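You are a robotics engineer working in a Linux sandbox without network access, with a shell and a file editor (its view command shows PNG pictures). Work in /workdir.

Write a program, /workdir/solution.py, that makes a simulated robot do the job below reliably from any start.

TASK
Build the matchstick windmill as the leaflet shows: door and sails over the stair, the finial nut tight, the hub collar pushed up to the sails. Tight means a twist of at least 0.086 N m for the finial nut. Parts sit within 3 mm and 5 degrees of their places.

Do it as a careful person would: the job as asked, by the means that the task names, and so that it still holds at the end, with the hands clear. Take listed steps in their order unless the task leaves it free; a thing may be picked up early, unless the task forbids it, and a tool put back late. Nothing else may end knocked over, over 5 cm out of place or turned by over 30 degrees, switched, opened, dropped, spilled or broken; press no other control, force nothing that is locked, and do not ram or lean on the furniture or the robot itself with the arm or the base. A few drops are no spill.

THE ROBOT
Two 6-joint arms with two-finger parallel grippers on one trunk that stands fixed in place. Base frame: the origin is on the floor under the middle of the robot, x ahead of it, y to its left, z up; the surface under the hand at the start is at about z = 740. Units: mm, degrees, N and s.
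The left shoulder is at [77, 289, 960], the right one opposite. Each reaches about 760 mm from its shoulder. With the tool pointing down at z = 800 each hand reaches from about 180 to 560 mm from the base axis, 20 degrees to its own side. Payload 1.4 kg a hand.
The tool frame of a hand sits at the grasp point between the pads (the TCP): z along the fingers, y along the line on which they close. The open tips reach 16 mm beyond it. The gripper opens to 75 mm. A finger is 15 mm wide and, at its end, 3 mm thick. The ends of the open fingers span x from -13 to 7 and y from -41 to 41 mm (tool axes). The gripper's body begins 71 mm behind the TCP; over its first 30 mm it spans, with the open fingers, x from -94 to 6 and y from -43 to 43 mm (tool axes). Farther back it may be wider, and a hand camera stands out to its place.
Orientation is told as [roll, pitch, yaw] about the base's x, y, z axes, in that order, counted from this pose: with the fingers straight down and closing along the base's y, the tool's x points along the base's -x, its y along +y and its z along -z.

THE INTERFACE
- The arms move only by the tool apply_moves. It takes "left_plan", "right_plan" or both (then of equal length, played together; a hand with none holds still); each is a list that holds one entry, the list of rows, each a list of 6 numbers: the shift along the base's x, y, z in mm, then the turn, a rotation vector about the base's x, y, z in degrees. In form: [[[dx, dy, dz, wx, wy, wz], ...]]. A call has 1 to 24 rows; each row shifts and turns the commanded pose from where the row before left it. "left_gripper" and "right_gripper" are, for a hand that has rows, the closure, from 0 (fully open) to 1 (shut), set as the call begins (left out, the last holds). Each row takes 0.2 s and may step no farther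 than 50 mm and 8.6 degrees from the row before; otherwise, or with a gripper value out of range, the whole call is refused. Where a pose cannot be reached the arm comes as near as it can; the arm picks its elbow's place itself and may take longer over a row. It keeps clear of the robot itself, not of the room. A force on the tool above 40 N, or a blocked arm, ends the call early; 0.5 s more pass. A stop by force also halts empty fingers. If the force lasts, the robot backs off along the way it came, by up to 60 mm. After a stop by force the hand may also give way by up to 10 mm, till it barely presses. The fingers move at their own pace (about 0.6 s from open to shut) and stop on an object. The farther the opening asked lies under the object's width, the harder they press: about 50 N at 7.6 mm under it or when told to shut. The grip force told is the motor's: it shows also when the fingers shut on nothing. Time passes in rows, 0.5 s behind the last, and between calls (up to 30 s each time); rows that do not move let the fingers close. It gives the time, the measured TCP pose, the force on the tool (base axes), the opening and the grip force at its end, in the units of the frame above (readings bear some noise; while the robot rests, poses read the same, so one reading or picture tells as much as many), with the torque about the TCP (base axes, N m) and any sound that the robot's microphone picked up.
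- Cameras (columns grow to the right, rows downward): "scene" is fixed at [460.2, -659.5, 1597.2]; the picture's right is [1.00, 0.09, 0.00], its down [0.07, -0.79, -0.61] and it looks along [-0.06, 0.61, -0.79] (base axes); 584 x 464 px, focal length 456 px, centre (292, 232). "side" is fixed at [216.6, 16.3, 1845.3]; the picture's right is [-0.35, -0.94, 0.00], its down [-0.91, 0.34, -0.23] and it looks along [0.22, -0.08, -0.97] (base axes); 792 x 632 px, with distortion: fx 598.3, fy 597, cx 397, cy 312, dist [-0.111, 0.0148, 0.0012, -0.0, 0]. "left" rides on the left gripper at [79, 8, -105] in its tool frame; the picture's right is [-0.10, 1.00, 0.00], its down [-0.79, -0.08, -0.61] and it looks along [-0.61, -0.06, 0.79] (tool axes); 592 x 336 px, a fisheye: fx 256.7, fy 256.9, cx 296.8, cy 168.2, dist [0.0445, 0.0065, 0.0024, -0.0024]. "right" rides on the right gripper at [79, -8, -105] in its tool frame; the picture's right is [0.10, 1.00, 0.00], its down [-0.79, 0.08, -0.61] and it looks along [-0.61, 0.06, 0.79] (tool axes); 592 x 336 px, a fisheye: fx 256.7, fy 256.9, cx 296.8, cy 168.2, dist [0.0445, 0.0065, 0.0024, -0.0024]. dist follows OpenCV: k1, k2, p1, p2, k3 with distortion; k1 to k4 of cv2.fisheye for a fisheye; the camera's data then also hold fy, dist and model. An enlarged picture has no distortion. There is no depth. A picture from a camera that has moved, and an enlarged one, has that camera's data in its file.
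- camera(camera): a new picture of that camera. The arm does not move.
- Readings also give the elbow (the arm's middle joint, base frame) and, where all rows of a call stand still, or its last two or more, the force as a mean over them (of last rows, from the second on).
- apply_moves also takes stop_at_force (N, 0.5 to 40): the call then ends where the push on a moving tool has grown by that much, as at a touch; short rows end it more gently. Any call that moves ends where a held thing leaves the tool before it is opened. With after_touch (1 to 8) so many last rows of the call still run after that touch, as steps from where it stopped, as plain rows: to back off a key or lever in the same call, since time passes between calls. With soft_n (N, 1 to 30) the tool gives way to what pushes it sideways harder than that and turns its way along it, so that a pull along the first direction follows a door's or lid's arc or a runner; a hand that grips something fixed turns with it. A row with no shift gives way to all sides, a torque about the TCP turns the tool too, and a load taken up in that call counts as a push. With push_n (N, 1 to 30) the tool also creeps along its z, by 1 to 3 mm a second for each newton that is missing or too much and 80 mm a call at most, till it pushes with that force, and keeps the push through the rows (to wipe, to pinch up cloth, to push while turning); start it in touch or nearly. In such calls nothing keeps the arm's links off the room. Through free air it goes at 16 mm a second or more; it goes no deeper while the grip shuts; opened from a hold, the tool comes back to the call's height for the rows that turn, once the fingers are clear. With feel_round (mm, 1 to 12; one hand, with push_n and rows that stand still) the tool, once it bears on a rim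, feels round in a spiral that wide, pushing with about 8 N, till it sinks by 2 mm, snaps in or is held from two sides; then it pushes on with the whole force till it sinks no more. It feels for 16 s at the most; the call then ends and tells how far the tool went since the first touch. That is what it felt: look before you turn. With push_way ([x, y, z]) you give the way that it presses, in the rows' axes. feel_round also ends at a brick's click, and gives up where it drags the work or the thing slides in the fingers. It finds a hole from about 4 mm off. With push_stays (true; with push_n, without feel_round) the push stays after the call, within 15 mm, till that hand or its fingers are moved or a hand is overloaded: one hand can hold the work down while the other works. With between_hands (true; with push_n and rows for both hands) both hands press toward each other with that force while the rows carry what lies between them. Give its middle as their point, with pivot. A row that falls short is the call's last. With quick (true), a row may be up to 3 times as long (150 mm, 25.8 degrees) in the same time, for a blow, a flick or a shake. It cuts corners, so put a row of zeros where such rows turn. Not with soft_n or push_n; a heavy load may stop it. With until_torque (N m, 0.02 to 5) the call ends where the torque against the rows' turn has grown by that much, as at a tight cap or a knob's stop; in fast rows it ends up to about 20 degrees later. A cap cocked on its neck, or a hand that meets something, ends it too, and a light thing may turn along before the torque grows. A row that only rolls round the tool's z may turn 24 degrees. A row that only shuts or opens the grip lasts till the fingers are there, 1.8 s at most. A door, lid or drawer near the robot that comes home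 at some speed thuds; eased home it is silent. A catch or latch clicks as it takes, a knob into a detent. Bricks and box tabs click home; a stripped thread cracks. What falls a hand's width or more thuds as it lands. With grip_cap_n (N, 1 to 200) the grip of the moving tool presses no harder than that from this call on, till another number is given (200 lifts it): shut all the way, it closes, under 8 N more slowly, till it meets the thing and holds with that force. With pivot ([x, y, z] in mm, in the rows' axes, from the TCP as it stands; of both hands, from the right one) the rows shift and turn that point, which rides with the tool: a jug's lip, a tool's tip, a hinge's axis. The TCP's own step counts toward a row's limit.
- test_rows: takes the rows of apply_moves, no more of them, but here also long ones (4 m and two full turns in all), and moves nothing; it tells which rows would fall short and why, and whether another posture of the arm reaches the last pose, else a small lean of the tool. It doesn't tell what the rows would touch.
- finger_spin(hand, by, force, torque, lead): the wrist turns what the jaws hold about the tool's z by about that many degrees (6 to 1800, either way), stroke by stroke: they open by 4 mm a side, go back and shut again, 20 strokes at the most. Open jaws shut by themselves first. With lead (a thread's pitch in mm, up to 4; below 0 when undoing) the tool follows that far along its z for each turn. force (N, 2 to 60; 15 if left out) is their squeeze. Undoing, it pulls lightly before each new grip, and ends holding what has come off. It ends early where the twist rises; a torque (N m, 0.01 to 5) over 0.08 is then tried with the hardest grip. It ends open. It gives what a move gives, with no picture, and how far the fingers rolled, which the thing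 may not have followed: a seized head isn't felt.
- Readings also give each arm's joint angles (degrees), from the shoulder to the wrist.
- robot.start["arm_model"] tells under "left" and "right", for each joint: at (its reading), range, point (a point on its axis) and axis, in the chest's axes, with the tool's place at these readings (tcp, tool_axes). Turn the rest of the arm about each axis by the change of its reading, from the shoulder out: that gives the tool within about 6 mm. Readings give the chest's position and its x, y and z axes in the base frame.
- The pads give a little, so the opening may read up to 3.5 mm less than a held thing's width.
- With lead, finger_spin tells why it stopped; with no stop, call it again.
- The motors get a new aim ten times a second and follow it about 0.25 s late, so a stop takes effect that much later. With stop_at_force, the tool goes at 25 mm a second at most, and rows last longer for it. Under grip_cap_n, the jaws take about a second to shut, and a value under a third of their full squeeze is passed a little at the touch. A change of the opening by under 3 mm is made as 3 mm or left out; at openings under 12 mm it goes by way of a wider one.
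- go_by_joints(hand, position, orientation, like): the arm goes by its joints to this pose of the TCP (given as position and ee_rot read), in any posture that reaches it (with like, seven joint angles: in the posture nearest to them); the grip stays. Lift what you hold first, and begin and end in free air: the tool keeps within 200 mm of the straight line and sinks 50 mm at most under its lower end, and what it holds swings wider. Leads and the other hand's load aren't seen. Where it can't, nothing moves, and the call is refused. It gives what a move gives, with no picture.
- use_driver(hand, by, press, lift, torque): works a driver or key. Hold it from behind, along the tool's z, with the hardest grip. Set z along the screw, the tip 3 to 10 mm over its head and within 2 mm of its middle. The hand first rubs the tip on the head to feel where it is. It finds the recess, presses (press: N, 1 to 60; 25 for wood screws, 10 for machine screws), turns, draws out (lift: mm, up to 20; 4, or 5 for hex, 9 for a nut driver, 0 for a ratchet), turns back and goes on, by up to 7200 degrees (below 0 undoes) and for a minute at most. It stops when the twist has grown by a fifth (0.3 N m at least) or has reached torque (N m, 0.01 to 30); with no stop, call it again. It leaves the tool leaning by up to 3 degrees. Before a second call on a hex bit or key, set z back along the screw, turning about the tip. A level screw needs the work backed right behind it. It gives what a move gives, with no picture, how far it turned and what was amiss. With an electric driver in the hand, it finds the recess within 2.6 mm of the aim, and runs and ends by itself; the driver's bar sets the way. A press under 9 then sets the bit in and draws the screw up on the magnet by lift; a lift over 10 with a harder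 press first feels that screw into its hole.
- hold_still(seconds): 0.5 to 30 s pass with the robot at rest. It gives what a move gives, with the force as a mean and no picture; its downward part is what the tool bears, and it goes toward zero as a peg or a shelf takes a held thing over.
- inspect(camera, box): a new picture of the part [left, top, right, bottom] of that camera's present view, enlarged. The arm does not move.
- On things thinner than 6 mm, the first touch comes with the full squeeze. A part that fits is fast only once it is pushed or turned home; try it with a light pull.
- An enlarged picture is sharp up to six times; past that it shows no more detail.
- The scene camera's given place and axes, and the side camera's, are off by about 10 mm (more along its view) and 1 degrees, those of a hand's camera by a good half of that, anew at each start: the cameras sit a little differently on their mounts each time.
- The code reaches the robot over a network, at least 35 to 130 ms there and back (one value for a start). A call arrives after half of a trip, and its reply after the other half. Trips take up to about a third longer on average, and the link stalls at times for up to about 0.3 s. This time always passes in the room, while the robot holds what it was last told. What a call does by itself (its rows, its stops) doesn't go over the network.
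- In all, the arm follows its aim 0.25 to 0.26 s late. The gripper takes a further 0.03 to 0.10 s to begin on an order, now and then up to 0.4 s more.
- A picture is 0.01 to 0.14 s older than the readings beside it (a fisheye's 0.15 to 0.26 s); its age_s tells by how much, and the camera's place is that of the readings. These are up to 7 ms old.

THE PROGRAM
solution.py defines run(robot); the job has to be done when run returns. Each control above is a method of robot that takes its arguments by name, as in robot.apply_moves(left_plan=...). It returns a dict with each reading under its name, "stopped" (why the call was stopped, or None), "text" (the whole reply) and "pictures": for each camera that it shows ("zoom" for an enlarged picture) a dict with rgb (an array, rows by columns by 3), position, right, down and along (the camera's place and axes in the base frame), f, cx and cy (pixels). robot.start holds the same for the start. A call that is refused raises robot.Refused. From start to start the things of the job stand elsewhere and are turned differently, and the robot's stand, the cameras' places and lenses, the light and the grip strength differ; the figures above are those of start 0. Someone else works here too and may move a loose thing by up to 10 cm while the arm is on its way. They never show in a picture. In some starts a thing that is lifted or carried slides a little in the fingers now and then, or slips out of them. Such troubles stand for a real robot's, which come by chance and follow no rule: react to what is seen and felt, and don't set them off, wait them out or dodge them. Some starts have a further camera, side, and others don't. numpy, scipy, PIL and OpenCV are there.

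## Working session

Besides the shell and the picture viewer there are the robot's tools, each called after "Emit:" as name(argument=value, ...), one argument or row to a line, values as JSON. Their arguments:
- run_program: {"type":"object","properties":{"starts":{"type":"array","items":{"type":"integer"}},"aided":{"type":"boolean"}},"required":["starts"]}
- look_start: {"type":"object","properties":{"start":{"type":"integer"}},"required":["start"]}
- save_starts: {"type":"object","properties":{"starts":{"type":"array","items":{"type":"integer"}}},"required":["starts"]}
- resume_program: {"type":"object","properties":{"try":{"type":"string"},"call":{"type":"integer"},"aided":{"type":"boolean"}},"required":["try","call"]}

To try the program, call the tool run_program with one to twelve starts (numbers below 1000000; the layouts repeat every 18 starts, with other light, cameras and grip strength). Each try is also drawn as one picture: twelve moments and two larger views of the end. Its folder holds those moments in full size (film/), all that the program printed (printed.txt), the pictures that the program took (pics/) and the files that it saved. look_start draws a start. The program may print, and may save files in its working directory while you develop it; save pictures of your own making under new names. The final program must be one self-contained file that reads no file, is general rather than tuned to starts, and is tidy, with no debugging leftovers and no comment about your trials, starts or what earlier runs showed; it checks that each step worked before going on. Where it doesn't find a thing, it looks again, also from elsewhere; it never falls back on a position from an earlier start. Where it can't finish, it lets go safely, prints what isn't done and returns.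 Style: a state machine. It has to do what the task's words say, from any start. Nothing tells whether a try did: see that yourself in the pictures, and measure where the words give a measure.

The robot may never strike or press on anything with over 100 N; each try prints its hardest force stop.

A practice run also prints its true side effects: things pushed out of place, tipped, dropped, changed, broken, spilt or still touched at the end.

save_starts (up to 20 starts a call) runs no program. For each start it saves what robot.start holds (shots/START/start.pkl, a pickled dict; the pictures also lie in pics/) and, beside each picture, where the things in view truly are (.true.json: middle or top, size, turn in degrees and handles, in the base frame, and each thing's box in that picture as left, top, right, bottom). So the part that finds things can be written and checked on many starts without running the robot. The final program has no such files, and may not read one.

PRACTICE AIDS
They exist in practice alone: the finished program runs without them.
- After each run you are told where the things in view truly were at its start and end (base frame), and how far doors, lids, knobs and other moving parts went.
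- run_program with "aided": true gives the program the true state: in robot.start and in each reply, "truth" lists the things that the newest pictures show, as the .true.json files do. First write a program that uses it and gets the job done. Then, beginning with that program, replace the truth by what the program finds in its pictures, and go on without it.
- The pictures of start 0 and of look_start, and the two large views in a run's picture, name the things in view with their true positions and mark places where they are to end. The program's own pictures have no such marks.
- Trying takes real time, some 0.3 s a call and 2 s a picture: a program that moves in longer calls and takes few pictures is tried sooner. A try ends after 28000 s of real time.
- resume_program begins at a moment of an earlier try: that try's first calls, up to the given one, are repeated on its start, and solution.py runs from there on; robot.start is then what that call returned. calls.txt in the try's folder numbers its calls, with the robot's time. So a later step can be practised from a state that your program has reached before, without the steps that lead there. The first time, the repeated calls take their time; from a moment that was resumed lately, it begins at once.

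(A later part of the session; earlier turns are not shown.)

```bash
cd /workdir && cat src/h_scene.py src/m_screw.py
```

```text
from g_hand import *

# ----------------------------------------------------------------------------
# The scene: what stands where, and how the hands get round it
# ----------------------------------------------------------------------------

MAT_HEIGHT = 752.0
NEW_POSTURE = 12.0      # how many degrees the joints may turn before a camera's place has to be found anew
GROUND_ON_BOARD = shift(15, 0, 0)
TOWER_ON_GROUND = np.array([10.0, 0.0, 12.0])
MAT_COLOUR = np.array(SHADES[MAT][1]) / np.mean(SHADES[MAT][1])


def surroundings_solids():
    """Room to keep out of, from the board's middle: the leaflet behind it, the tools to its right."""
    leaflet = [(x + 0.35 * (z + 12), y, z) for x in (180, 500) for y in (-285, 230) for z in (-12, 330)]
    return [(np.array(leaflet, float), OTHER), box((48, 174), (-690, -478), (-12, 10), OTHER),
            box((-185, 35), (-700, -535), (-12, 110), OTHER)]


class Scene:
    """Both hands and all that is known to stand on the table."""

    def __init__(self, robot):
        self.robot = robot
        self.hands = [Hand(robot, name) for name in SIDES]
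        self.board = Body(Shape(board_solids(), 8), shift(450, 100, MAT_HEIGHT))
        self.ground = Body(Shape(ground_solids(), 3), None)
        self.ground.built = True
        self.holders = Body(Shape(holder_solids(), 4), None)
        self.surroundings = Body(Shape(surroundings_solids(), 200), None)
        self.unseen = Body(Shape([box(700, 1400, (-12, 140), OTHER)], 200), None)
        self.keep_out = [self.surroundings, self.unseen]
        self.set_board(self.board.pose)
        self.parts = []

    def set_board(self, at):
        self.board.pose = self.holders.pose = self.surroundings.pose = self.unseen.pose = at
        self.ground.pose = at @ GROUND_ON_BOARD

    def standing(self, without=()):
        """The bodies that are known and not in a hand."""
        held = [hand.load.part for hand in self.hands if hand.load]
        parts = [part for part in self.parts if part.pose is not None and part not in held]
        return [body for body in [self.board, self.ground, self.holders] + parts if body not in without]

    def presumed(self, without=()):
        """Parts that are not seen in their holders or on their seats, but might be there."""
        parts = [part for part in self.parts if part not in without]
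        return ([Body(p.shape, self.board.pose @ p.holder) for p in parts if p.holder is not None and not p.in_holder]
                + [Body(p.shape, p.goal()) for p in parts if p.pose is None and p.handled and p.guide.built])

    def obstacles(self, without=()):
        return self.standing([self.board, *without]) + self.presumed(without)

    def next_part(self):
        return next((part for part in self.parts if not part.built), None)

    def built_on(self, body):
        return [part for part in self.parts if part.built and part.parent is body]

    def move(self, body, at):
        """Notes a new pose of the ground or a part; what is built on it goes along."""
        for part in self.built_on(body) if body.pose is not None else ():
            self.move(part, at @ inv(body.pose) @ part.pose)
        body.pose = at

    def twist(self, angle):
        """A turn about the tower's axis."""
        return about(apply(self.ground.pose, TOWER_ON_GROUND), turn(Z, angle))

    def lean(self, push, height):
        """The tilt of the tower that shifts what is at a height by a level push."""
        foot = apply(self.ground.pose, TOWER_ON_GROUND) + 25 * unit(push)
        return about(foot, expm(np.cross(Z, push) / (height - foot[2])))

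    def other(self, hand):
        return self.hands[self.hands[0] is hand]

    # Getting about

    def room(self, hand, tools, opening=None, carried=None, without=(), enough=25.0, brush=0.0, flare=0.0):
        """How far the arm keeps from everything at some tool poses.

        The tips may come nearer the mat by brush; the fingers count as thicker by flare for each mm behind their tips.
        """
        opening = hand.opening if opening is None else opening
        balls = gripper_balls(opening)
        balls[:, 3] += flare * np.clip(8 - balls[:, 2], 0, 70)
        if carried is not None:
            balls = np.vstack([balls, carried])
        centres, radii = link_balls(hand.side, tools)
        centres = np.concatenate([centres, apply(tools, balls[:, :3])], 1)
        tips = np.r_[0 * radii, (balls[:, 2] > 5) * brush]
        radii = np.r_[radii, balls[:, 3]]
        return np.min([clearance(centres, radii, self.obstacles(without) + self.keep_out, enough),
                       clearance(centres, radii - tips, [self.board], enough),
                       body_room(hand.side, hand.model.joints(tools, rounds=0), opening)], 0)

    def arm_balls(self, hand, tools):
        balls = np.vstack([BODY_BALLS[[0, 3, 12, 15, 16, 18, -1]] + [0, 0, 0, 10], (-10, 0, -20, 55)])
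        centres, radii = link_balls(hand.side, tools)
        return np.concatenate([centres, apply(tools, balls[:, :3])], -2), np.r_[radii, balls[:, 3]]

    def room_between_arms(self, hand, tools, other_tool=None):
        other = self.other(hand)
        theirs, their_radii = self.arm_balls(other, other.tool if other_tool is None else other_tool)
        ours, radii = self.arm_balls(hand, tools)
        return (norm(ours[:, :, None] - theirs) - radii[:, None] - their_radii).min((1, 2))

    def route(self, hand, goal, opening):
        """Corners, in joint readings, of a way to a pose that keeps clear of everything."""
        start, end = hand.q, hand.model.joints(goal)
        carried = shape_balls(hand.load.part.shape, hand.load.pose) if hand.load else None

        def room_at(qs):
            tools = hand.model.true(np.array(qs))
            return np.minimum(self.room(hand, tools, opening, carried), self.room_between_arms(hand, tools))

        end_rooms = room_at([start, end])

        def free(a, b, margin):
            qs = np.vstack([a, joint_line(hand.side, a, b, min(margin + 4, 16))])
            away = [norm(forward(hand.side, qs)[:, :3, 3] - forward(hand.side, q)[:3, 3]) for q in (start, end)]
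            needed = np.minimum(margin, np.minimum(*(r - 1.5 + 0.1 * d for r, d in zip(end_rooms, away))))
            return (room_at(qs[::4]) > needed[::4]).all() and (room_at(qs) > needed).all()

        def raised(tool, up, back):
            inward = unit((shoulder(hand.side) - tool[:3, 3]) * [1, 1, 0])
            q = hand.model.joints(shift(up * Z + back * inward) @ tool)
            return np.clip(q, LOWEST + np.radians([4, 4, 18, 4, 4, 4]), HIGHEST - 4 * DEG)

        detours = [(0, 0), (30, 0), (60, 20), (0, 60), (110, 30), (50, 110), (170, 60), (130, 150), (240, 130)]
        rest = hand.model.joints(self.rest_pose(hand))
        for margin in (20, 10, 4):
            if free(start, end, margin):
                return [end]
            outs, ins = ([(norm(d), q) for d in detours for q in [raised(tool, *d) if any(d) else own]
                          if free(own, q, margin)] for tool, own in ((hand.tool, start), (goal, end)))
            for (_, a), (_, b) in sorted(itertools.product(outs, ins), key=lambda p: p[0][0] + p[1][0]):
                if free(a, b, margin):
                    return [a, b, end]
            a, b = (next((q for _, q in ways if free(q, rest, margin)), None) for ways in (outs, ins))
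            if a is not None and b is not None:
                return [a, rest, b, end]
        raise NoWay(f"the {hand.name} arm finds no free way")

    def travel(self, hand, goal, opening=None):
        """Takes a hand to a pose through free air, slowing toward the end; its fingers may be set on the way."""
        path = [hand.q]
        for corner in self.route(hand, goal, opening):
            if norm(corner - path[-1]) > 1e-6:
                path.extend(joint_line(hand.side, path[-1], corner, 26 if hand.load else 36))
        if opening is not None:
            hand.grip(opening)
        if len(path) > 1:
            hand.follow(path[1:-1] + [path[-1] + share * (path[-2] - path[-1]) for share in (0.4, 0.12, 0)])
        if not hand.in_step:
            hand.reset()

    def try_travel(self, hand, goal):
        """Travels to a pose if it is within reach and free; tells whether it was."""
        if slack(hand.model.joints(goal)) > 3 and min(self.room(hand, goal[None])[0],
                                                      self.room_between_arms(hand, goal[None])[0]) > 10:
            with contextlib.suppress(NoWay):
                self.travel(hand, goal)
                return True
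        return False

    def rest_pose(self, hand):
        return pose(tool_axes(hand.side * 25 * DEG, 10 * DEG), (235, hand.side * 400, 1010))

    def park(self, hand):
        if norm(gap(hand.tool, self.rest_pose(hand))[:3]) > 30:
            self.travel(hand, self.rest_pose(hand))

    def aimed(self, hand, point, distance, rot, off_axis=20.0):
        """The tool pose with axes rot that shows a point, from a distance, beside the fingers."""
        sight = hand.mount[:3, :3] @ [0, -np.sin(off_axis * DEG), np.cos(off_axis * DEG)]
        return pose(rot, point - (rot @ (distance * sight + hand.mount[:3, 3])[..., None])[..., 0])

    def viewpoints(self, hand, point, distances):
        """Tool poses within reach that show a point, and the camera's lines of sight."""
        heading, lean, roll, distance = np.stack(np.meshgrid(
            np.radians(np.arange(-75, 76, 15)), np.radians(np.arange(0, 61, 15)), np.radians([-60, -30, 0, 30, 60]),
            distances)).reshape(4, -1)
        tools = self.aimed(hand, point, distance[:, None], tool_axes(hand.bearing(point) + heading, lean, roll))
        q = hand.model.joints(tools, rounds=0)
        tools = tools[(slack(q) > 8) & (body_room(hand.side, q) > 22) & (tools[:, 2, 3] > MAT_HEIGHT + 60)]
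        return tools, point - (tools @ hand.mount)[:, :3, 3]

    def go_to_best(self, hand, tools, costs, points, subjects=()):
        """Takes a hand to the cheapest of some viewpoints that is free, where hiding some points costs more."""
        joints = hand.model.joints(tools, rounds=0)
        costs = costs + norm(joints - hand.q) / 8
        order = np.argsort(costs)
        order = order[self.room_between_arms(hand, tools[order]) > 35][:400]
        screens, ranked = self.standing([self.board, *subjects]) + self.other(hand).outline(), []
        batches = np.split(order, range(20, len(order), 20)) if len(order) else []
        for _ in range(8):
            while batches and (len(ranked) < 6 or costs[batches[0][0]] < min(ranked)[0]):
                batch = batches.pop(0)
                for k in batch[self.room(hand, tools[batch]) > 22]:
                    eye = (tools[k] @ hand.mount)[:3, 3]
                    depth = cast(eye, unit(points - eye), screens + hand.arm(joints[k])[:3])[0]
                    ranked.append((costs[k] + 6 * np.mean(depth < norm(points - eye) - 3), k))
            if not ranked:
                break
            best = min(ranked)[1]
            with contextlib.suppress(NoWay):
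                return self.travel(hand, tools[best])
            ranked = [(cost, k) for cost, k in ranked if norm((joints[k] - joints[best])[:5]) > 20 * DEG]
        raise NoWay(f"the {hand.name} hand finds no place to look from")

    def look_along(self, hand, point, radius, sight, distance=380):
        """Takes a view of a patch of the table, as nearly as may be along a line of sight."""
        tools, sights = self.viewpoints(hand, point, (distance, distance + 50))
        ring = point + 0.8 * radius * turn(Z, np.arange(8) * 45 * DEG)[:, 0]
        costs = 4 * norm(unit(sights) - unit(sight)) + norm(sights) / 300
        self.go_to_best(hand, tools, costs, np.vstack([point, ring]), [self.ground, self.holders])
        return self.look(hand, point, radius)

    def face(self, hand, points, subjects, distances, aside):
        """Puts a hand where its camera sees some points from the front, by an angle toward its own side."""
        tools, sights = self.viewpoints(hand, points.mean(0), distances)
        wanted = turn(Z, -hand.side * aside) @ (0.87, 0, -0.5)
        self.go_to_best(hand, tools, 4 * norm(unit(sights) - wanted) + norm(sights) / 300, points, subjects)

    def watch(self, hand, points, subjects, sweep=()):
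        """Puts a hand where its camera sees some points across the line of sight of the other hand's.

        It keeps clear of the poses through which the other hand is going to sweep.
        """
        other, middle = self.other(hand), points.mean(0)
        theirs = unit(middle - (other.tool @ other.mount)[:3, 3])
        tools, sights = self.viewpoints(hand, middle, (230, 290, 360, 440, 530))
        costs = (unit(sights) @ theirs) ** 2 * 3 + (norm(sights) / 330) ** 2 + (unit(sights)[:, 2] + 0.42) ** 2 * 8
        for tool in sweep:
            clear = self.room_between_arms(hand, tools, tool) > 35
            tools, costs = tools[clear], costs[clear]
        self.go_to_best(hand, tools, costs, points, subjects)

    # Looking

    def bodies(self, without=()):
        """All parts and fixtures where they are, held ones too."""
        held = [Body(h.load.part.shape, h.tool @ h.load.pose) for h in self.hands
                if h.load and h.load.part not in without]
        return self.standing(without) + held

    def look(self, hand, point, radius, strained=False):
        """A view of a ball in the room, with the camera's place checked against the mat or else the mill.

        An arm that presses on something is bent beyond its readings, so nothing is learnt from it.
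        """
        view = self.picture(hand, point, radius)
        if self.place_camera(hand, view, learn=not strained):
            return view
        if not strained and hand.model.strayed(hand.q) > NEW_POSTURE:
            self.locate(hand)
        strayed = np.inf if strained else hand.model.strayed(hand.q)
        view.pose, lever = hand.tool @ view.mount, hand.tool[:3, :3] @ view.mount[:3, 3]
        doubt = (3 + min(strayed, 10)) * ArmModel.SCATTER
        view.doubt = carried(doubt + 2 * (strayed > NEW_POSTURE) * hand.model.uncertainty(hand.q, hand.play), lever)
        if strayed > NEW_POSTURE and not strained and self.place_by_mill(view, view.doubt):
            hand.model.correct(hand.q, hand.play, view.tool)
        view.screens[0].pose = view.tool
        return view

    def place_by_mill(self, view, doubt):
        """Moves a view's camera to where the built parts say it is; tells whether they do."""
        built, expected = [part for part in self.parts if part.built], view.pose
        fit = fit_camera(view, doubt, None, built + [self.ground], self.bodies(built + [self.ground]), 6)
        note('bymill', fit, gap(expected @ inv(view.mount), view.tool))  #dev
        if fit.share > 0.5 and fit.count > 40:
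            return True
        view.pose = expected
        return False

    def adopt(self, hands, views):
        """Takes over for the arms' models where a fit has put their cameras."""
< truncated lines 282-323 >
...it.doubt) / 4 + np.linalg.inv(view.doubt))
        view.screens[0].pose = view.tool
        return True

    def balance(self, hand, view, others):
        """Sets the camera's colour gains so that the mat has its known colour."""
        uv = np.stack(np.meshgrid(*(np.linspace(20, n - 20, 16) for n in view.size)), -1).reshape(-1, 2)
        uv = uv[view.cast(uv, [self.board] + others + view.screens)[1] == MAT]
        if len(uv) > 40:
            rgb = sample(cv2.blur(np.float32(view.rgb), (7, 7)), uv)
            seen = np.median(rgb / (rgb.mean(1, keepdims=True) + 1), 0)
            hand.gain = hand.gain * np.clip(MAT_COLOUR / seen * seen.mean(), 0.9, 1.1) ** 0.5

    def measure_mount(self, hand):
        """Finds how the camera sits on the hand from a picture of the open fingers."""
        view = hand.picture(apply(hand.tool, (0, 0, 0)), 72)
        view.pose, view.screens = view.mount, []
        shape = Shape(finger_solids(hand.opening)[:4], 1.5)
        view.screens = [Body(Shape([box((-94, 8), 130, (-100, -42), BLACK)], 200), np.eye(4))]
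        fit = fit_shape(shape, np.eye(4), spread(8, 0.5), [view], [], 9)
        if fit.share > 0.45:
            hand.mount_error, hand.mount_known = inv(fit.pose) @ hand.mount_error, True
        return fit

    def ground_in(self, view):
        """The outline in a view of the green ground and, roughly, its middle in the room; or None."""
        red, green, blue = np.moveaxis(cv2.GaussianBlur(np.float32(view.rgb), (0, 0), 2), 2, 0)
        green = (green > 1.06 * np.maximum(red, blue) + 2).astype(np.uint8)
        best, least = None, 0.55
        for outline in cv2.findContours(green, cv2.RETR_EXTERNAL, cv2.CHAIN_APPROX_NONE)[0]:
            outline = outline[:, 0].astype(float)
            if len(outline) > 80 and view.shows(outline).all():
                flat = view.on_plane(outline, MAT_HEIGHT + GROUND_SIZE[2])[:, :2].astype(np.float32)
                middle, sides, _ = cv2.minAreaRect(flat)
                unlike = (np.abs(np.log((np.sort(sides) + 1) / GROUND_SIZE[1::-1])).max()
                          + 1 - cv2.contourArea(flat) / (np.prod(sides) + 1))
                if unlike < least:
                    best, least = (outline, np.r_[middle, MAT_HEIGHT + GROUND_SIZE[2]]), unlike
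        return best

    def views_of_ground(self, hand):
        """Looks for the ground, first where the board is taken to be and then all round."""
        for aside in ((0, 0), (0, 160), (0, -160), (-110, 0), (90, 0), (-110, 200), (-110, -200)):
            point = self.ground.pose[:3, 3] + (*aside, 0)
            tool = self.aimed(hand, point, 380, tool_axes(hand.bearing(point), 15 * DEG), 18)
            if self.try_travel(hand, tool):
                if not hand.mount_known:
                    self.measure_mount(hand)
                found = self.ground_in(hand.picture(point, 330))
                view = found and hand.picture(found[1], 170)
                if view and (found := self.ground_in(view)):
                    yield view, *found

    def align_with_ground(self, hand, view, outline):
        """Moves a view's camera, within its doubt, until an outline in it lies on the ground's."""
        start, top = view.pose, self.ground.pose[:3, 3] + GROUND_SIZE * Z
        lever = start[:3, 3] - hand.tool[:3, 3]
        root = np.linalg.cholesky(carried(hand.model.uncertainty(hand.q, hand.play), lever))

        def misses(x):
            view.pose = moved(start, root @ x)
            flat = view.on_plane(outline[::len(outline) // 60], top[2]) - top
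            return np.r_[(np.abs(flat) - GROUND_SIZE / 2)[:, :2].max(1) / 5, x]

        misses(least_squares(misses, np.zeros(6), loss="soft_l1").x)
        view.screens[0].pose = view.tool

    def calibrate(self, hand):
        """Ties a hand's readings to the board, from pictures of the ground taken in several postures."""
        for view, outline, middle in self.views_of_ground(hand):
            if hand is self.hands[0]:
                self.set_board(shift(*middle[:2], MAT_HEIGHT) @ inv(GROUND_ON_BOARD))
            self.align_with_ground(hand, view, outline)
            if self.place_camera(hand, view, 10):
                break
        else:
            raise Trouble(f"the {hand.name} camera does not find the ground")
        point = self.ground.pose[:3, 3] + GROUND_SIZE * Z
        for aside, lean, roll in ((0, 20, 0), (0, 40, 0), (30, 35, 0), (-30, 35, 0), (0, 30, 50), (0, 30, -50)):
            axes = tool_axes(hand.bearing(point) + aside * DEG, lean * DEG, roll * DEG)
            if self.try_travel(hand, self.aimed(hand, point, 330, axes)):
                self.place_camera(hand, self.picture(hand, point, 120), 6)
from l_work import *

# ----------------------------------------------------------------------------
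# The finial nut, and the twist that tightening it leaves in the tower
# ----------------------------------------------------------------------------

TIGHT = 0.17            # the torque at which the hand stops, in N m, well over what is asked
NUT_WIDTH, NUT_OPENING = 17.8, 36.0
MILL_DOUBT = spread([2, 2, 0.7], [1, 1, 4])


def nut_tool(base, heading, lean):
    """The tool's poses that grip the upright nut from some headings."""
    rot = tool_axes(heading, lean)
    return pose(rot, base + 2 * turn(Z, heading)[..., 0] + (3 + 6 * np.sin(lean)) * Z - FINGER[0][0] * rot[..., 2])


class Screwer(Fitter):
    """Also screws the nut on."""

    def start_thread(self, hand):
        """Turns the held nut, which rests on its screw, into the thread, as far as the arm can follow."""
        nut = hand.load.part
        with contextlib.suppress(NoWay):
            for _ in range(3):
                at = hand.tool @ hand.load.pose
                upright = aligning(at[:3, 2], nut.parent.pose[:3, 2]) @ at[:3, :3]
                tool = pose(upright, nut.goal(min(nut.miss(at)[0], 6.5) - 2)[:3, 3]) @ inv(hand.load.pose)
                turns = [about(nut.goal()[:3, 3], turn(Z, a)) for a in np.linspace(0, nut.twist / 3, 9)[1:]]
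                hand.follow(hand.joints_along(np.array(turns) @ tool))
        nut.pose = hand.tool @ hand.load.pose
        return True

    def stroke(self, nut):
        """The hand, lean and headings for the longest stroke that the arms can make round the nut."""
        headings, options = np.radians(np.arange(170, -171, -4.0)), []
        for hand, lean in itertools.product(self.scene.hands, np.radians([25, 32, 40, 48, 56])):
            tools = nut_tool(nut.pose[:3, 3], headings, lean)
            q = hand.model.joints(tools, rounds=0)
            free = (slack(q) > 8) & (q[:, 2] > 55 * DEG)
            if free.any():
                free[free] = self.scene.room(hand, tools[free], NUT_OPENING, without=[nut], enough=8) > 0
            for run in np.split(np.arange(len(free)), np.flatnonzero(np.diff(free)) + 1):
                if free[run[0]] and len(run) > 5:
                    spare = max(len(run) - 27, 0)
                    run = run[spare // 2:][:27]
                    stretch = max(85 - q[run, 2].mean() / DEG, 0)
                    options.append((len(run) - abs(lean / DEG - 36) / 4 - stretch / 4, hand, lean, headings[run]))
        if not options:
            raise NoWay("no hand can turn the finial nut")
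        return max(options, key=lambda option: option[0])[1:]

    def watch_nut(self, watcher, nut):
        """Follows the nut and the mill from the watching camera; tells how far the nut has yet to go."""
        views = [self.scene.look(watcher, nut.parent.pose[:3, 3] + 25 * Z, 75)]
        fits = self.fit_joint(nut, nut.pose, views, 4)
        if min(fits[nut].share, fits[nut.parent].share) < 0.35:
            raise Trouble("the finial nut is not seen on its screw")
        self.take_over(nut, fits)
        self.scene.adopt([watcher], views)
        short = nut.miss(nut.pose)[0]
        nut.pose = nut.goal(short)
        return short

    def twist(self, hand, nut, lean, headings, force, torque):
        """One stroke; tells whether the nut withstood the torque."""
        self.close_on(hand, nut, NUT_WIDTH, force)
        try:
            hand.follow(hand.joints_along(nut_tool(nut.pose[:3, 3], headings[1:], lean)), until_torque=torque)
            withstood = False
        except Stopped as stop:
            withstood = "torque" in str(stop)
            hand.reset()
        note('stroke', force, withstood, hand.reply[f"{hand.name}_moment"])  #dev
        hand.grip(NUT_OPENING)
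        reached = np.arctan2(hand.tool[1, 2], hand.tool[0, 2])
        back = np.linspace(reached, headings[0], int(abs(headings[0] - reached) / (7 * DEG)) + 2)[1:]
        hand.follow(hand.joints_along(nut_tool(nut.pose[:3, 3], back, lean)))
        return withstood

    def screw_down(self, nut):
        """Turns the nut down its thread, stroke by stroke, and tightens it."""
        scene, (hand, lean, headings) = self.scene, self.stroke(nut)
        watcher, first = scene.other(hand), nut_tool(nut.pose[:3, 3], headings[0], lean)
        note('strokes', hand.name, lean / DEG, headings[0] / DEG, headings[-1] / DEG)  #dev
        scene.park(watcher)
        scene.travel(hand, first @ shift(0, 0, -30), NUT_OPENING)
        sweep = nut_tool(nut.pose[:3, 3], headings[::4], lean)
        scene.watch(watcher, apply(nut.pose, nut.skin.samples[:12]), [nut], sweep)
        scene.look(hand, nut.centre, 60)
        shorts = [self.watch_nut(watcher, nut)]
        hand.glide(nut_tool(nut.pose[:3, 3], headings[0], lean), 4)
        while True:
            withstood = any(self.twist(hand, nut, lean, headings, 12, 0.1) for _ in range(3))
            shorts.append(self.watch_nut(watcher, nut))
            note('nut', shorts[-1], withstood)  #dev
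            if shorts[-1] < 1 and withstood:
                break
            if len(shorts) > 6 and shorts[-1] > shorts[-7] - 0.8:
                raise Trouble("the finial nut does not run down its thread")
        held = [False]
        while not all(held[-2:]):
            if len(held) > 8:
                raise Trouble("the finial nut does not get tight")
            held.append(self.twist(hand, nut, lean, headings, GRIP_FORCE, TIGHT))
        hand.back_off(30)

    # The whole mill

    def find_again(self, part, views):
        """Looks for a built part where it was, and else within the play of its seat."""
        guesses, fits = [part.pose] + [self.scene.twist(angle * DEG) @ part.goal() for angle in (0, -5, 5)], []
        for at in guesses:
            fits.append(fit_shape(part.shape, at, MILL_DOUBT, views, self.scene.standing([part]), 4))
            if fits[0].share > 0.7 or fits[0].expected < 15:
                break
        best = max(fits, key=lambda fit: fit.share + 0.05 * (fit is fits[0]))
        part.pose = best.pose if best.share > 0.35 else part.pose

    def survey_mill(self, hands, strained=False):
        """Fits all built parts from where some hands are; gives the parts that are not seen in their places."""
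        scene, built = self.scene, [part for part in self.scene.parts if part.built]
        top = max(part.centre[2] + part.shape.radius for part in built)
        middle = np.r_[scene.ground.pose[:2, 3], (top + MAT_HEIGHT) / 2]
        views = [scene.look(hand, middle, (top - MAT_HEIGHT) / 2 + 25, strained and hand is hands[0]) for hand in hands]
        for part in built:
            self.find_again(part, views)
        fits = fit_together([Guess(part.shape, part.pose, MILL_DOUBT) for part in built], views, scene.standing(built), 2.5)
        note('mill', built, fits, views)  #dev
        for part, fit in zip(built, fits):
            if fit.share > 0.3:
                part.pose = fit.pose
        if not strained:
            scene.adopt(hands, views)
        return [part for part, fit in zip(built, fits) if fit.share <= 0.3 and fit.expected > 15]

    def face_mill(self):
        """Puts both cameras where they see the whole mill."""
        scene, built = self.scene, [part for part in self.scene.parts if part.built]
        points = np.array([part.centre for part in built] + [scene.ground.pose[:3, 3]])
        for hand in scene.hands:
            scene.park(hand)
        for hand in scene.hands:
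            scene.face(hand, points, built, (300, 360, 420), self.finder.random.uniform(42, 58) * DEG)

    def excess_yaw(self, part):
        """How far a part is turned beyond the yaw that brings it, and what is on it, nearest to their places."""
        yaw, choices = gap(part.place(), part.pose)[5], np.radians(np.arange(-3, 3.1, 0.25))
        turns, costs = np.array([about(part.pose[:3, 3], turn(Z, choice - yaw)) for choice in choices]), 0
        for other in self.scene.built_on(part):
            costs += ((apply(turns, other.centre[None])[:, 0, 1] - apply(other.place(), other.shape.centre)[1]) / 3) ** 4
        return yaw - choices[np.argmin(costs + (choices / (5 * DEG)) ** 4)]

    def next_twist(self, tower, tolerance=1.1):
        """The turn of the tower's top that takes its lowest part that is turned too far toward its place."""
        yaws = np.array([gap(part.place(), part.pose)[5] for part in tower[:-1]] + [self.excess_yaw(tower[-1])])
        note('yaws', yaws / DEG)  #dev
        wrong = np.abs(yaws) > np.radians([2.2 + tolerance] * (len(tower) - 1) + [tolerance])
        return -yaws[wrong.argmax()] if wrong.any() else 0.0

    def straighten(self, tower, handle):
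        """Turns the tower's parts back into line. Each joint has some play, and the upper ones give first."""
        scene = self.scene
        axis, yaw = tower[-1].pose[:3, 3], self.excess_yaw(tower[-1])
        motions = [about(axis, turn(Z, -share * yaw - beyond * np.sign(yaw) * DEG))
                   for share, beyond in ((0.5, 0), (1, 0), (1, min(abs(yaw) / DEG, 10)))]
        move = Planner(scene, handle).in_place(motions)
        hand, watcher = move.hand, scene.other(move.hand)
        scene.park(watcher)
        scene.travel(hand, handle.pose @ move.grasp.tool @ shift(0, 0, -BACK_OFF), move.pick_opening)
        scene.watch(watcher, np.array([part.centre for part in tower]), tower,
                    [motion @ handle.pose @ move.grasp.tool for motion in motions])
        self.survey_mill([hand, watcher])
        self.reach_in(hand, handle.pose @ move.grasp.tool)
        self.close_on(hand, handle, move.grasp.width, 12)
        held = inv(hand.tool) @ handle.pose
        for _ in range(14):
            angle = np.clip(self.next_twist(tower), -7 * DEG, 7 * DEG)
            if not angle:
                break
            hand.glide(about(axis, turn(Z, angle)) @ pose(handle.pose[:3, :3], axis + handle.seat[:3, 3]) @ inv(held), 3)
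            scene.move(tower[-1], about(axis, turn(Z, angle)) @ tower[-1].pose)
            self.survey_mill([hand, watcher], strained=True)
        hand.grip(move.leave_opening)
        hand.back_off(BACK_OFF)
        self.survey_mill([hand, watcher])
```

```bash
cd /workdir && sed -n 280,326p src/h_scene.py; sed -n 1,372p src/e_vision.py
```

```text
    def adopt(self, hands, views):
        """Takes over for the arms' models where a fit has put their cameras."""
        for hand, view in zip(hands, views):
            hand.model.correct(hand.q, hand.play, view.tool)

    def picture(self, hand, point, radius):
        view = hand.picture(point, radius)
        view.screens += self.other(hand).outline()
        return view

    def locate(self, hand, reach=2.0):
        """Checks a camera's place from a wide picture of the mat where it sees the most of it."""
        camera = hand.tool @ hand.mount
        points = apply(self.board.pose, Grid.PIECES[::7, 2:])
        sights = points - camera[:3, 3]
        local = unit(sights) @ camera[:3, :3]
        shown = (local[:, 2] > 0.5) & (np.abs(local[:, 1]) < 0.55) & (unit(sights)[:, 2] < -0.35)
        screens = self.bodies([self.board]) + [hand.gripper()] + hand.arm()[:3] + self.other(hand).outline()
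        shown[shown] = cast(camera[:3, 3], unit(sights[shown]), screens)[3] < 0
        if shown.sum() < 10:
            return False
        near = (local[shown] @ local[shown].T > np.cos(24 * DEG)) / norm(sights[shown]) ** 2
        middle = np.average(points[shown], 0, near[near.sum(1).argmax()])
        return self.place_camera(hand, self.picture(hand, middle, 0.5 * norm(middle - camera[:3, 3])), reach)

    def place_camera(self, hand, view, reach=2.0, learn=True):
        """Moves a view's camera to where the mat says it is, and teaches the arm's model that."""
        tool, others = hand.tool, self.bodies([self.board, self.ground])
        lever, expected = view.pose[:3, 3] - tool[:3, 3], view.pose
        doubt, fits = carried(hand.model.uncertainty(hand.q, hand.play), lever), []
        for widening, distance in ((2 if learn else 8, reach), (40, max(reach, 8))):
            if not fits or fits[0][0].share < 0.72 and fits[0][0].expected > 100 and len(hand.model.sightings) > 2:
                view.pose = expected
                fits.append((fit_camera(view, widening * doubt, self.board, [self.ground], others, distance), widening))
        fit, widening = max(fits, key=lambda option: option[0].count - option[1] / 4)
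        view.fit = fit  #dev
        if fit.share < 0.65 or fit.count < 100:
            view.pose = expected
            return False
        view.pose, view.doubt = fit.pose, widening * doubt
        if learn:
            self.balance(hand, view, others + [self.ground])
            hand.model.learn(hand.q, hand.play, view.tool, carried(fit.doubt, -lever))
        view.doubt = np.linalg.inv(np.linalg.inv(fit.doubt) / 4 + np.linalg.inv(view.doubt))
        view.screens[0].pose = view.tool
        return True

from d_kit import *

# ----------------------------------------------------------------------------
# Vision: colours, edges, and the fit of shapes to a picture
# ----------------------------------------------------------------------------

# The look of each material from shade to full light, after white balance.
SHADES = {
    WOOD: [(45, 28, 14), (100, 68, 36), (170, 128, 78), (225, 190, 140), (248, 232, 190), (255, 252, 220), (255, 255, 250)],
    BROWN: [(22, 10, 7), (55, 25, 15), (120, 65, 40), (195, 130, 95), (240, 165, 120)],
    RED: [(35, 6, 5), (90, 15, 12), (160, 40, 32), (215, 75, 62), (255, 110, 92)],
    GREEN: [(12, 22, 8), (40, 70, 25), (100, 140, 75), (150, 185, 125), (195, 235, 160)],
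    BLUE: [(8, 12, 35), (25, 40, 95), (70, 95, 165), (120, 145, 215), (155, 185, 255)],
    BRASS: [(45, 30, 8), (110, 80, 22), (190, 150, 60), (245, 215, 130), (255, 252, 165)],
    STEEL: [(70, 68, 66), (235, 233, 230)],
    WHITE: [(70, 66, 58), (150, 146, 138), (235, 232, 225), (255, 255, 252)],
    DARK: [(5, 4, 4), (35, 26, 20)],
    BEECH: [(70, 48, 30), (150, 115, 80), (240, 205, 165), (255, 250, 225)],
    RIM: [(30, 22, 15), (75, 55, 38), (130, 105, 85)],
    MAT: [(35, 36, 39), (95, 97, 105), (165, 168, 182)],
    TABLE: [(70, 70, 71), (250, 250, 252), (255, 255, 255)],
    BLACK: [(5, 5, 5), (55, 55, 56)],
}
# Brightness and two colour differences, weighted by how much they tell.
OPPONENT = np.array([[0.1, 0.1, 0.1], [1.0, -1.0, 0.0], [0.35, 0.35, -0.7]], np.float32).T


def colour_costs():
    """A table, by colour in 64 steps a channel, of how unlike each material it is."""
    level = np.arange(64, dtype=np.float32) * 4 + 1.5
    rgb = np.stack(np.meshgrid(level, level, level, indexing="ij"), -1).reshape(-1, 3)
    seen = rgb @ OPPONENT
    table = np.full((len(rgb), OTHER + 1), 3.0, np.float32)
    for material, shades in SHADES.items():
        knots = np.array(shades, np.float32) @ OPPONENT
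        wanted = np.stack([np.interp(seen[:, 0], knots[:, 0], k) for k in knots.T], 1)
        off, strength = seen - wanted, norm(wanted[:, 1:])
        hue = unit(wanted[:, 1:] + 1e-3)
        along = (off[:, 1:] * hue).sum(1)
        across = off[:, 1] * hue[:, 1] - off[:, 2] * hue[:, 0]
        noise = 2.5 + 0.04 * seen[:, 0]
        square = ((off[:, 0] / 3) ** 2 + (along / (noise + 0.2 * strength)) ** 2
                  + (across / (noise + 0.05 * strength)) ** 2)
        table[:, material] = 2 * np.log1p(square / 3)
    return table


COSTS = colour_costs()


def costs_of(rgb):
    index = np.clip(rgb, 0, 255).astype(np.int32) >> 2
    return COSTS[(index[..., 0] << 12) + (index[..., 1] << 6) + index[..., 2]]


def sample(image, uv):
    """Values of an image at pixel positions of any shape."""
    flat = uv.reshape(len(uv), -1, 2).astype(np.float32)
    values = cv2.remap(image, flat, None, cv2.INTER_LINEAR, borderMode=cv2.BORDER_REPLICATE)
    return values.reshape(uv.shape[:-1] + image.shape[2:])


class View:
    """A picture without distortion, and the best known pose of its camera."""

    def __init__(self, picture, tool, mount, target, gain, screens):
        self.pose, self.mount, self.target, self.screens = tool @ mount, mount, target, screens
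        self.f = picture["f"]
        self.middle = np.array([picture["cx"], picture["cy"]]) - 0.5
        glare = np.clip((picture["rgb"] - np.float32(235)) / 15, 0, 1)
        gain = np.maximum(np.float32(gain), glare + np.float32(gain) * (1 - glare))
        self.rgb = np.clip(picture["rgb"] * gain + 0.5, 0, 255).astype(np.uint8)
        self.size = np.array(self.rgb.shape[1::-1])
        self.closed, self.lines, self.doubt, self.on = {}, None, spread(0.01, 0.003), None

    @property
    def tool(self):
        return self.pose @ inv(self.mount)

    def local(self, points):
        return (points - self.pose[:3, 3]) @ self.pose[:3, :3]

    def project(self, points):
        local = self.local(points)
        return local[..., :2] / np.maximum(local[..., 2:], 1e-3) * self.f + self.middle

    def rays(self, uv):
        local = np.concatenate([(uv - self.middle) / self.f, np.ones(uv.shape[:-1] + (1,))], -1)
        return unit(local @ self.pose[:3, :3].T)

    def on_plane(self, uv, height):
        return meet_level(self.pose[:3, 3], self.rays(uv), height)

    def shows(self, uv, border=2):
        return ((uv > border) & (uv < self.size - 1 - border)).all(-1)

    def plain(self, point):
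        """The picture with the dark joints between the matchsticks near a point filled in."""
        width = int(np.clip(round(0.2 * self.f / max(self.local(point)[2], 50)), 0, 2)) * 2 + 1
        if width not in self.closed:
            kernel = cv2.getStructuringElement(cv2.MORPH_ELLIPSE, (width, width))
            smooth = cv2.GaussianBlur(self.rgb, (0, 0), 0.6)
            self.closed[width] = cv2.morphologyEx(smooth, cv2.MORPH_CLOSE, kernel)
        return self.closed[width]

    def ridges(self):
        """How much brighter than its surroundings each pixel of the mat is."""
        if self.lines is None:
            soft = cv2.GaussianBlur(np.float32(self.rgb), (0, 0), 1.0)
            grey, broad = soft.mean(2), cv2.GaussianBlur(soft.mean(2), (0, 0), 2.5)
            mat = cv2.erode((costs_of(soft)[..., MAT] < 2.5).astype(np.uint8), np.ones((7, 7)))
            self.lines = np.clip((grey - broad) / (broad + 10), -0.04, 0.04) * mat
        return self.lines

    def covered(self, bodies):
        """Which pixels show some bodies."""
        mask = np.zeros(self.rgb.shape[:2], np.uint8)
        for body in bodies:
            for corners, _ in body.shape.solids:
                points = apply(body.pose, corners)
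                ahead = self.local(points)[:, 2] - 10
                front, back = (a.ravel() for a in np.meshgrid(np.flatnonzero(ahead > 0), np.flatnonzero(ahead <= 0)))
                cut = points[front] + (points[back] - points[front]) * (ahead[front] / (ahead[front] - ahead[back]))[:, None]
                if (ahead > 0).any():
                    uv = self.project(np.vstack([points[ahead > 0], cut]))
                    cv2.fillConvexPoly(mask, cv2.convexHull(uv.round().astype(np.int32)), 1)
        return mask > 0

    def cast(self, uv, bodies):
        return cast(self.pose[:3, 3], self.rays(uv), bodies)


class Edges:
    """The points of some bodies' edges that a view should show, and what lies on either side."""

    def __init__(self, view, bodies, others=()):
        eye = view.pose[:3, 3]
        points, steps, index = [], [], []
        for body in bodies:
            shape = body.shape
            facing = shape.normals @ apply(inv(body.pose), eye) + shape.offsets > 0
            one, two = shape.sides.T
            sharp = (shape.normals[one] * shape.normals[two]).sum(1) < 0.6
            keep = np.flatnonzero((facing[one] != facing[two]) | (facing[one] & sharp))
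            points.append(apply(body.pose, shape.edge_points[keep]))
            steps.append(shape.edge_steps[keep] @ body.pose[:3, :3].T)
            index.append(keep)
        points, steps, index = np.vstack(points), np.vstack(steps), np.concatenate(index)
        uv = view.project(points)
        along = view.project(points + steps / 2) - view.project(points - steps / 2)
        scale = view.f / np.maximum(view.local(points)[:, 2], 1e-3)
        keep = view.shows(uv, 4) & (norm(along) > 0.25 * scale * norm(steps))
        points, uv, along, scale, index = (a[keep] for a in (points, uv, along, scale, index))
        across = unit(along)[:, ::-1] * [1, -1]
        side = across * np.maximum(0.45 * scale, 1.2)[:, None]
        hits = view.cast(np.vstack([uv, uv - side, uv + side]), list(bodies) + list(others))
        depth, material, normal, number = (np.split(a, 3) for a in hits)
        reach = norm(points - eye)
        own = [(number[k] >= 0) & (number[k] < len(bodies)) for k in (1, 2)]
        hidden = [(depth[k] < reach - 1.5) & ~own[k - 1] for k in (1, 2)]
        rise = normal[1][:, 2] - normal[2][:, 2]
        keep = ((depth[0] > reach - 0.6) & ~hidden[0] & ~hidden[1] & (own[0] | own[1])
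                & ((material[1] != material[2]) | (np.abs(rise) > 0.5)))
        self.points, self.along, self.across = points[keep], along[keep], across[keep]
        self.scale, self.rise, self.index = scale[keep], rise[keep], index[keep]
        self.materials = material[1][keep], material[2][keep]
        self.own = own[0][keep], own[1][keep]

    def find(self, view, points, reach):
        """Where the picture shows these edges within reach mm: offsets in pixels, and weights."""
        count, rows = 12, np.arange(len(points))
        step = np.maximum(reach * self.scale / 8, 0.6)
        offsets = np.arange(-count, count + 1)
        line = view.project(points)[:, None] + (offsets * step[:, None])[..., None] * self.across[:, None]
        taps = np.array([-0.4, -0.2, 0, 0.2, 0.4])[:, None] * self.along[:, None, None]
        rgb = sample(view.plain(points.mean(0)), line[:, :, None] + taps).mean(2)

        costs = costs_of(rgb)
        sides = [costs[rows, :, material] for material in self.materials]
        for k in (0, 1):
            rest = costs.copy()
            rest[rows, :, self.materials[1 - k]] = np.inf
            sides[k] = np.where(self.own[k][:, None], sides[k], np.minimum(sides[k], rest.min(2) + 1))
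        same = (self.materials[0] == self.materials[1])[:, None]
        lead = np.cumsum(np.c_[0 * step, np.tanh((sides[1] - sides[0]) / 2)], 1)
        inner = np.arange(4, 2 * count - 3)
        colour = (lead[:, inner] - lead[:, inner - 4] - lead[:, inner + 5] + lead[:, inner + 1]) / 8

        seen = rgb @ OPPONENT * np.float32([3.0, 1.3, 1.3])
        change = (seen[:, inner + 1] - seen[:, inner - 1]
                  + 0.5 * (seen[:, inner + 2] - seen[:, inner - 2]))
        strength = norm(change) / (14 + 0.12 * seen[:, inner, 0])
        shading = np.tanh(-change[..., 0] * np.sign(self.rise)[:, None] / 40)
        fitting = np.exp(-np.minimum(sides[0], sides[1])[:, inner] / 6)
        evidence = np.log1p(strength) + np.where(same, shading * fitting - 0.6, 1.5 * colour)
        score = evidence - 0.6 * (offsets[inner] / 8) ** 2
        best = np.clip(score.argmax(1), 1, len(inner) - 2)
        low, mid, high = (evidence[rows, best + k] for k in (-1, 0, 1))
        fine = np.clip(0.5 * (high - low) / np.maximum(2 * mid - low - high, 1e-3), -0.7, 0.7)
        return (offsets[inner][best] + fine) * step, np.clip(mid - 0.5, 0, 1.5) / 1.5

    def slopes(self, view, points):
        """By how many pixels each edge moves across itself for a shift of its point."""
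        local = view.local(points)
        depthwise = -(self.across * local[:, :2]).sum(1) / local[:, 2]
        return np.c_[self.across, depthwise] * (view.f / local[:, 2:]) @ view.pose[:3, :3].T


NO_ROWS = np.zeros((0, 6)), np.zeros(0), np.zeros(0), np.zeros(0)


def edge_rows(view, bodies, others, reach, origin):
    """How edges move for a motion of bodies about origin, how far off they are, and their weights."""
    edges = Edges(view, bodies, others) if bodies else None
    if not edges or len(edges.points) < 3:
        return NO_ROWS
    offsets, clear = edges.find(view, edges.points, reach)
    across = edges.slopes(view, edges.points) / edges.scale[:, None]
    return (np.c_[across, np.cross(edges.points - origin, across)], offsets / edges.scale, clear,
            np.hypot(0.2, 0.5 / edges.scale))


class Grid:
    """The pieces of the mat's lines that a view shows: one every 10 mm, each fifth one stronger."""

    PIECES = np.array([(axis, k % 5 == 0, *np.roll([way * (BOARD_SIZE[axis] / 2 - 10 * k), b], axis), 0)
                       for axis, way in ((0, -1), (1, 1)) for k in range(1, int(BOARD_SIZE[axis] / 10))
                       for b in np.arange(20, BOARD_SIZE[1 - axis] - 19, 20) - BOARD_SIZE[1 - axis] / 2])

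    def __init__(self, view, board, others):
        points = apply(board.pose, self.PIECES[:, 2:])
        sight = points - view.pose[:3, 3]
        keep = np.flatnonzero(view.shows(view.project(points), 8) & (view.local(points)[:, 2] > 40)
                              & (sight[:, 2] < -0.3 * norm(sight)))
        keep = keep[view.cast(view.project(points[keep]), others)[3] < 0]
        keep = keep[np.argsort(norm(sight[keep]) * (1 - 0.4 * self.PIECES[keep, 1]))[:500]]
        self.axis, self.strong = self.PIECES[keep, 0].astype(int), self.PIECES[keep, 1] > 0
        self.points, self.across = points[keep], board.pose[:3, :3].T[self.axis]
        self.pixel = view.local(self.points)[:, 2] / view.f
        rise = (sight[keep] * self.across).sum(1) / sight[keep, 2]
        self.slant = self.across - Z * rise[:, None]

    def profiles(self, view, offsets):
        lines = self.points[:, None] + offsets[..., None] * self.across[:, None]
        along = np.linspace(-9, 9, 16)[:, None] * np.cross(Z, self.across)[:, None, None]
        return sample(view.ridges(), view.project(lines[:, :, None] + along)).mean(2)

    def slopes(self, origin):
        return np.c_[unit(self.slant), np.cross(self.points - origin, unit(self.slant))]

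    def lock(self, view, doubt):
        """The camera's motion, likely under its covariance, that brings most lines onto the picture's."""
        offsets, slopes = np.linspace(-16, 16, 81), self.slopes(view.pose[:3, 3]) * norm(self.slant)[:, None]
        profiles = np.clip(self.profiles(view, offsets), 0, 0.02) * (1 + self.strong)[:, None]
        profiles = cv2.GaussianBlur(profiles.astype(np.float32), (9, 1), 1.3)
        random, root = np.random.default_rng(0), np.linalg.cholesky(doubt)
        tries, rows = random.normal(size=(3000, 6)) * 1.5, np.arange(len(slopes)) * len(offsets)
        for width in (0.6, 0.4, 0.25, 0.15, 0):
            index = np.clip(tries @ (slopes @ root).T / 0.4 + 40.5, 0, 80).astype(np.int32)
            score = profiles.ravel()[index + rows].mean(1) / (profiles.mean() + 1e-9)
            best = tries[np.argsort(0.01 * (tries ** 2).sum(1) - score)[:40]]
            tries = np.vstack([best, np.repeat(best, 15, 0) + random.normal(size=(600, 6)) * width])
        return root @ best[0]

    def rows(self, view, reach):
        """As edge_rows, for a motion of the mat about the camera."""
        if not len(self.points):
            return NO_ROWS
        step = np.maximum(0.5 * self.pixel * norm(self.slant), reach / 8)
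        profile = self.profiles(view, np.arange(-8, 9) * step[:, None])
        best, rows = profile[:, 1:-1].argmax(1) + 1, np.arange(len(step))
        low, mid, high = (profile[rows, best + k] for k in (-1, 0, 1))
        fine = np.clip(0.5 * (high - low) / np.maximum(2 * mid - low - high, 1e-6), -0.7, 0.7)
        return (self.slopes(view.pose[:3, 3]), (best - 8 + fine) * step / norm(self.slant),
                4 * np.clip(mid / 0.006 - 0.25, 0, 1), np.hypot(0.08, 0.35 * self.pixel))


def robust_step(rows, reach, stiffness, pull):
    """The motion that best explains the rows under a prior, what they tell, and the share that agrees."""
    slopes, misses, clear, noise = (np.concatenate(a) for a in zip(*rows))
    step, weights = np.linalg.solve(stiffness, pull), 0 * clear
    step *= min(1, 0.2 * reach / max(np.abs(slopes @ step).max(initial=0), 1e-9))
    for narrowing in (0.8, 0.5, 0.3, 0.25, 0.25):
        width = np.maximum(narrowing * reach, noise)
        weights = clear / (1 + ((misses - slopes @ step) / width) ** 2) ** 2 / (2 * width) ** 2
        told = slopes.T @ (slopes * weights[:, None])
        step = np.linalg.solve(told + stiffness, slopes.T @ (weights * misses) + pull)
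    agreeing = (clear > 0.25) & (np.abs(misses - slopes @ step) < 2 * noise)
    return step, told, agreeing


def narrowing_reaches(first):
    """Search distances from the first down to 1 mm."""
    count = int(np.ceil(np.log(max(first, 1.5)) / np.log(1.5))) + 1
    return np.r_[np.geomspace(max(first, 1.5), 1, count), 1]


class Fit:
    """The outcome of fitting: a pose, its covariance, and the share and number of edges that agree."""

    def __init__(self, at, doubt, agreeing):
        self.pose, self.doubt = at, doubt
        self.count, self.expected = agreeing.sum(), len(agreeing)
        self.share = self.count / max(self.expected, 1)


class Guess(Body):
    """A body that is expected at a pose, within a doubt, and that moves with the thing that it is on."""

    def __init__(self, shape, at, doubt, on=None):
        super().__init__(shape, at)
        self.doubt, self.on = doubt, on


def joint_stiffness(things):
    """The inverse of the covariance of all the poses of some guesses and views."""
    own = np.eye(6 * len(things)).reshape(len(things), 6, len(things), 6)
    for k, thing in enumerate(things):
        if thing.on:
            own[k, :, things.index(thing.on)] = -carrying(thing.pose[:3, 3] - thing.on.pose[:3, 3])
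    own = own.reshape(6 * len(things), -1)
    return own.T @ block_diag(*(np.linalg.inv(thing.doubt) for thing in things)) @ own


def fit_together(bodies, views, others, reach, starts=()):
    """Moves some guesses and the views' cameras until the edges are where the pictures show them."""
    things, shapes = bodies + views, [body.shape for body in bodies]
    expected, stiffness = [thing.pose for thing in things], joint_stiffness(things)
    screens = [list(others) + [screen for screen in view.screens if screen.shape not in shapes] for view in views]
    for body, start in zip(bodies, starts):
        body.pose = start
    for reach in narrowing_reaches(reach):
        rows = []
        for (b, body), (v, view) in itertools.product(enumerate(bodies), enumerate(views)):
            rest = [other for other in bodies if other is not body] + screens[v]
            own, *measured = edge_rows(view, [body], rest, reach, body.pose[:3, 3])
            slopes = np.zeros((len(own), len(things), 6))
            slopes[:, b], slopes[:, len(bodies) + v] = own, -own @ carrying(body.pose[:3, 3] - view.pose[:3, 3])
            rows.append((slopes.reshape(len(own), 6 * len(things)), *measured))
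        pull = stiffness @ np.concatenate([gap(thing.pose, at) for thing, at in zip(things, expected)])
        step, told, agreeing = robust_step(rows, reach, stiffness, pull)
        for thing, own in zip(things, step.reshape(-1, 6)):
            thing.pose = moved(thing.pose, own)
    doubt = np.linalg.inv(told + stiffness)
    counts = np.cumsum([len(row[0]) for row in rows])[len(views) - 1::len(views)]
    return [Fit(body.pose, doubt[6 * b:6 * b + 6, 6 * b:6 * b + 6], own)
            for b, (body, own) in enumerate(zip(bodies, np.split(agreeing, counts)))]


def fit_shape(shape, expected, doubt, views, others, reach, start=None):
    """Fits one shape and leaves the cameras as they are."""
    views = [copy.copy(view) for view in views]
    return fit_together([Guess(shape, expected, doubt)], views, others, reach, [] if start is None else [start])[0]


def fit_camera(view, doubt, board, anchors, others, reach):
    """Moves a view's camera to where some known bodies and the mat, if one is given, are seen in their places."""
    expected, stiffness, grid = view.pose, np.linalg.inv(doubt), None
    others = list(others) + view.screens
    for reach in narrowing_reaches(reach):
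        if board and reach < 3 and grid is None:
            grid = Grid(view, board, anchors + others)
            if len(grid.points) > 30:
                view.pose = moved(view.pose, -grid.lock(view, doubt))
        if grid is None:
            rows = [edge_rows(view, [board] * bool(board) + anchors, others, reach, view.pose[:3, 3])]
        else:
            rows = [edge_rows(view, anchors, [board] + others, reach, view.pose[:3, 3]),
                    grid.rows(view, reach)]
        step, told, agreeing = robust_step(rows, reach, stiffness, stiffness @ gap(expected, view.pose))
        view.pose, doubt = moved(view.pose, -step), np.linalg.inv(told / 10 + stiffness)
    return Fit(view.pose, np.linalg.inv(told + stiffness / 25), agreeing)
```

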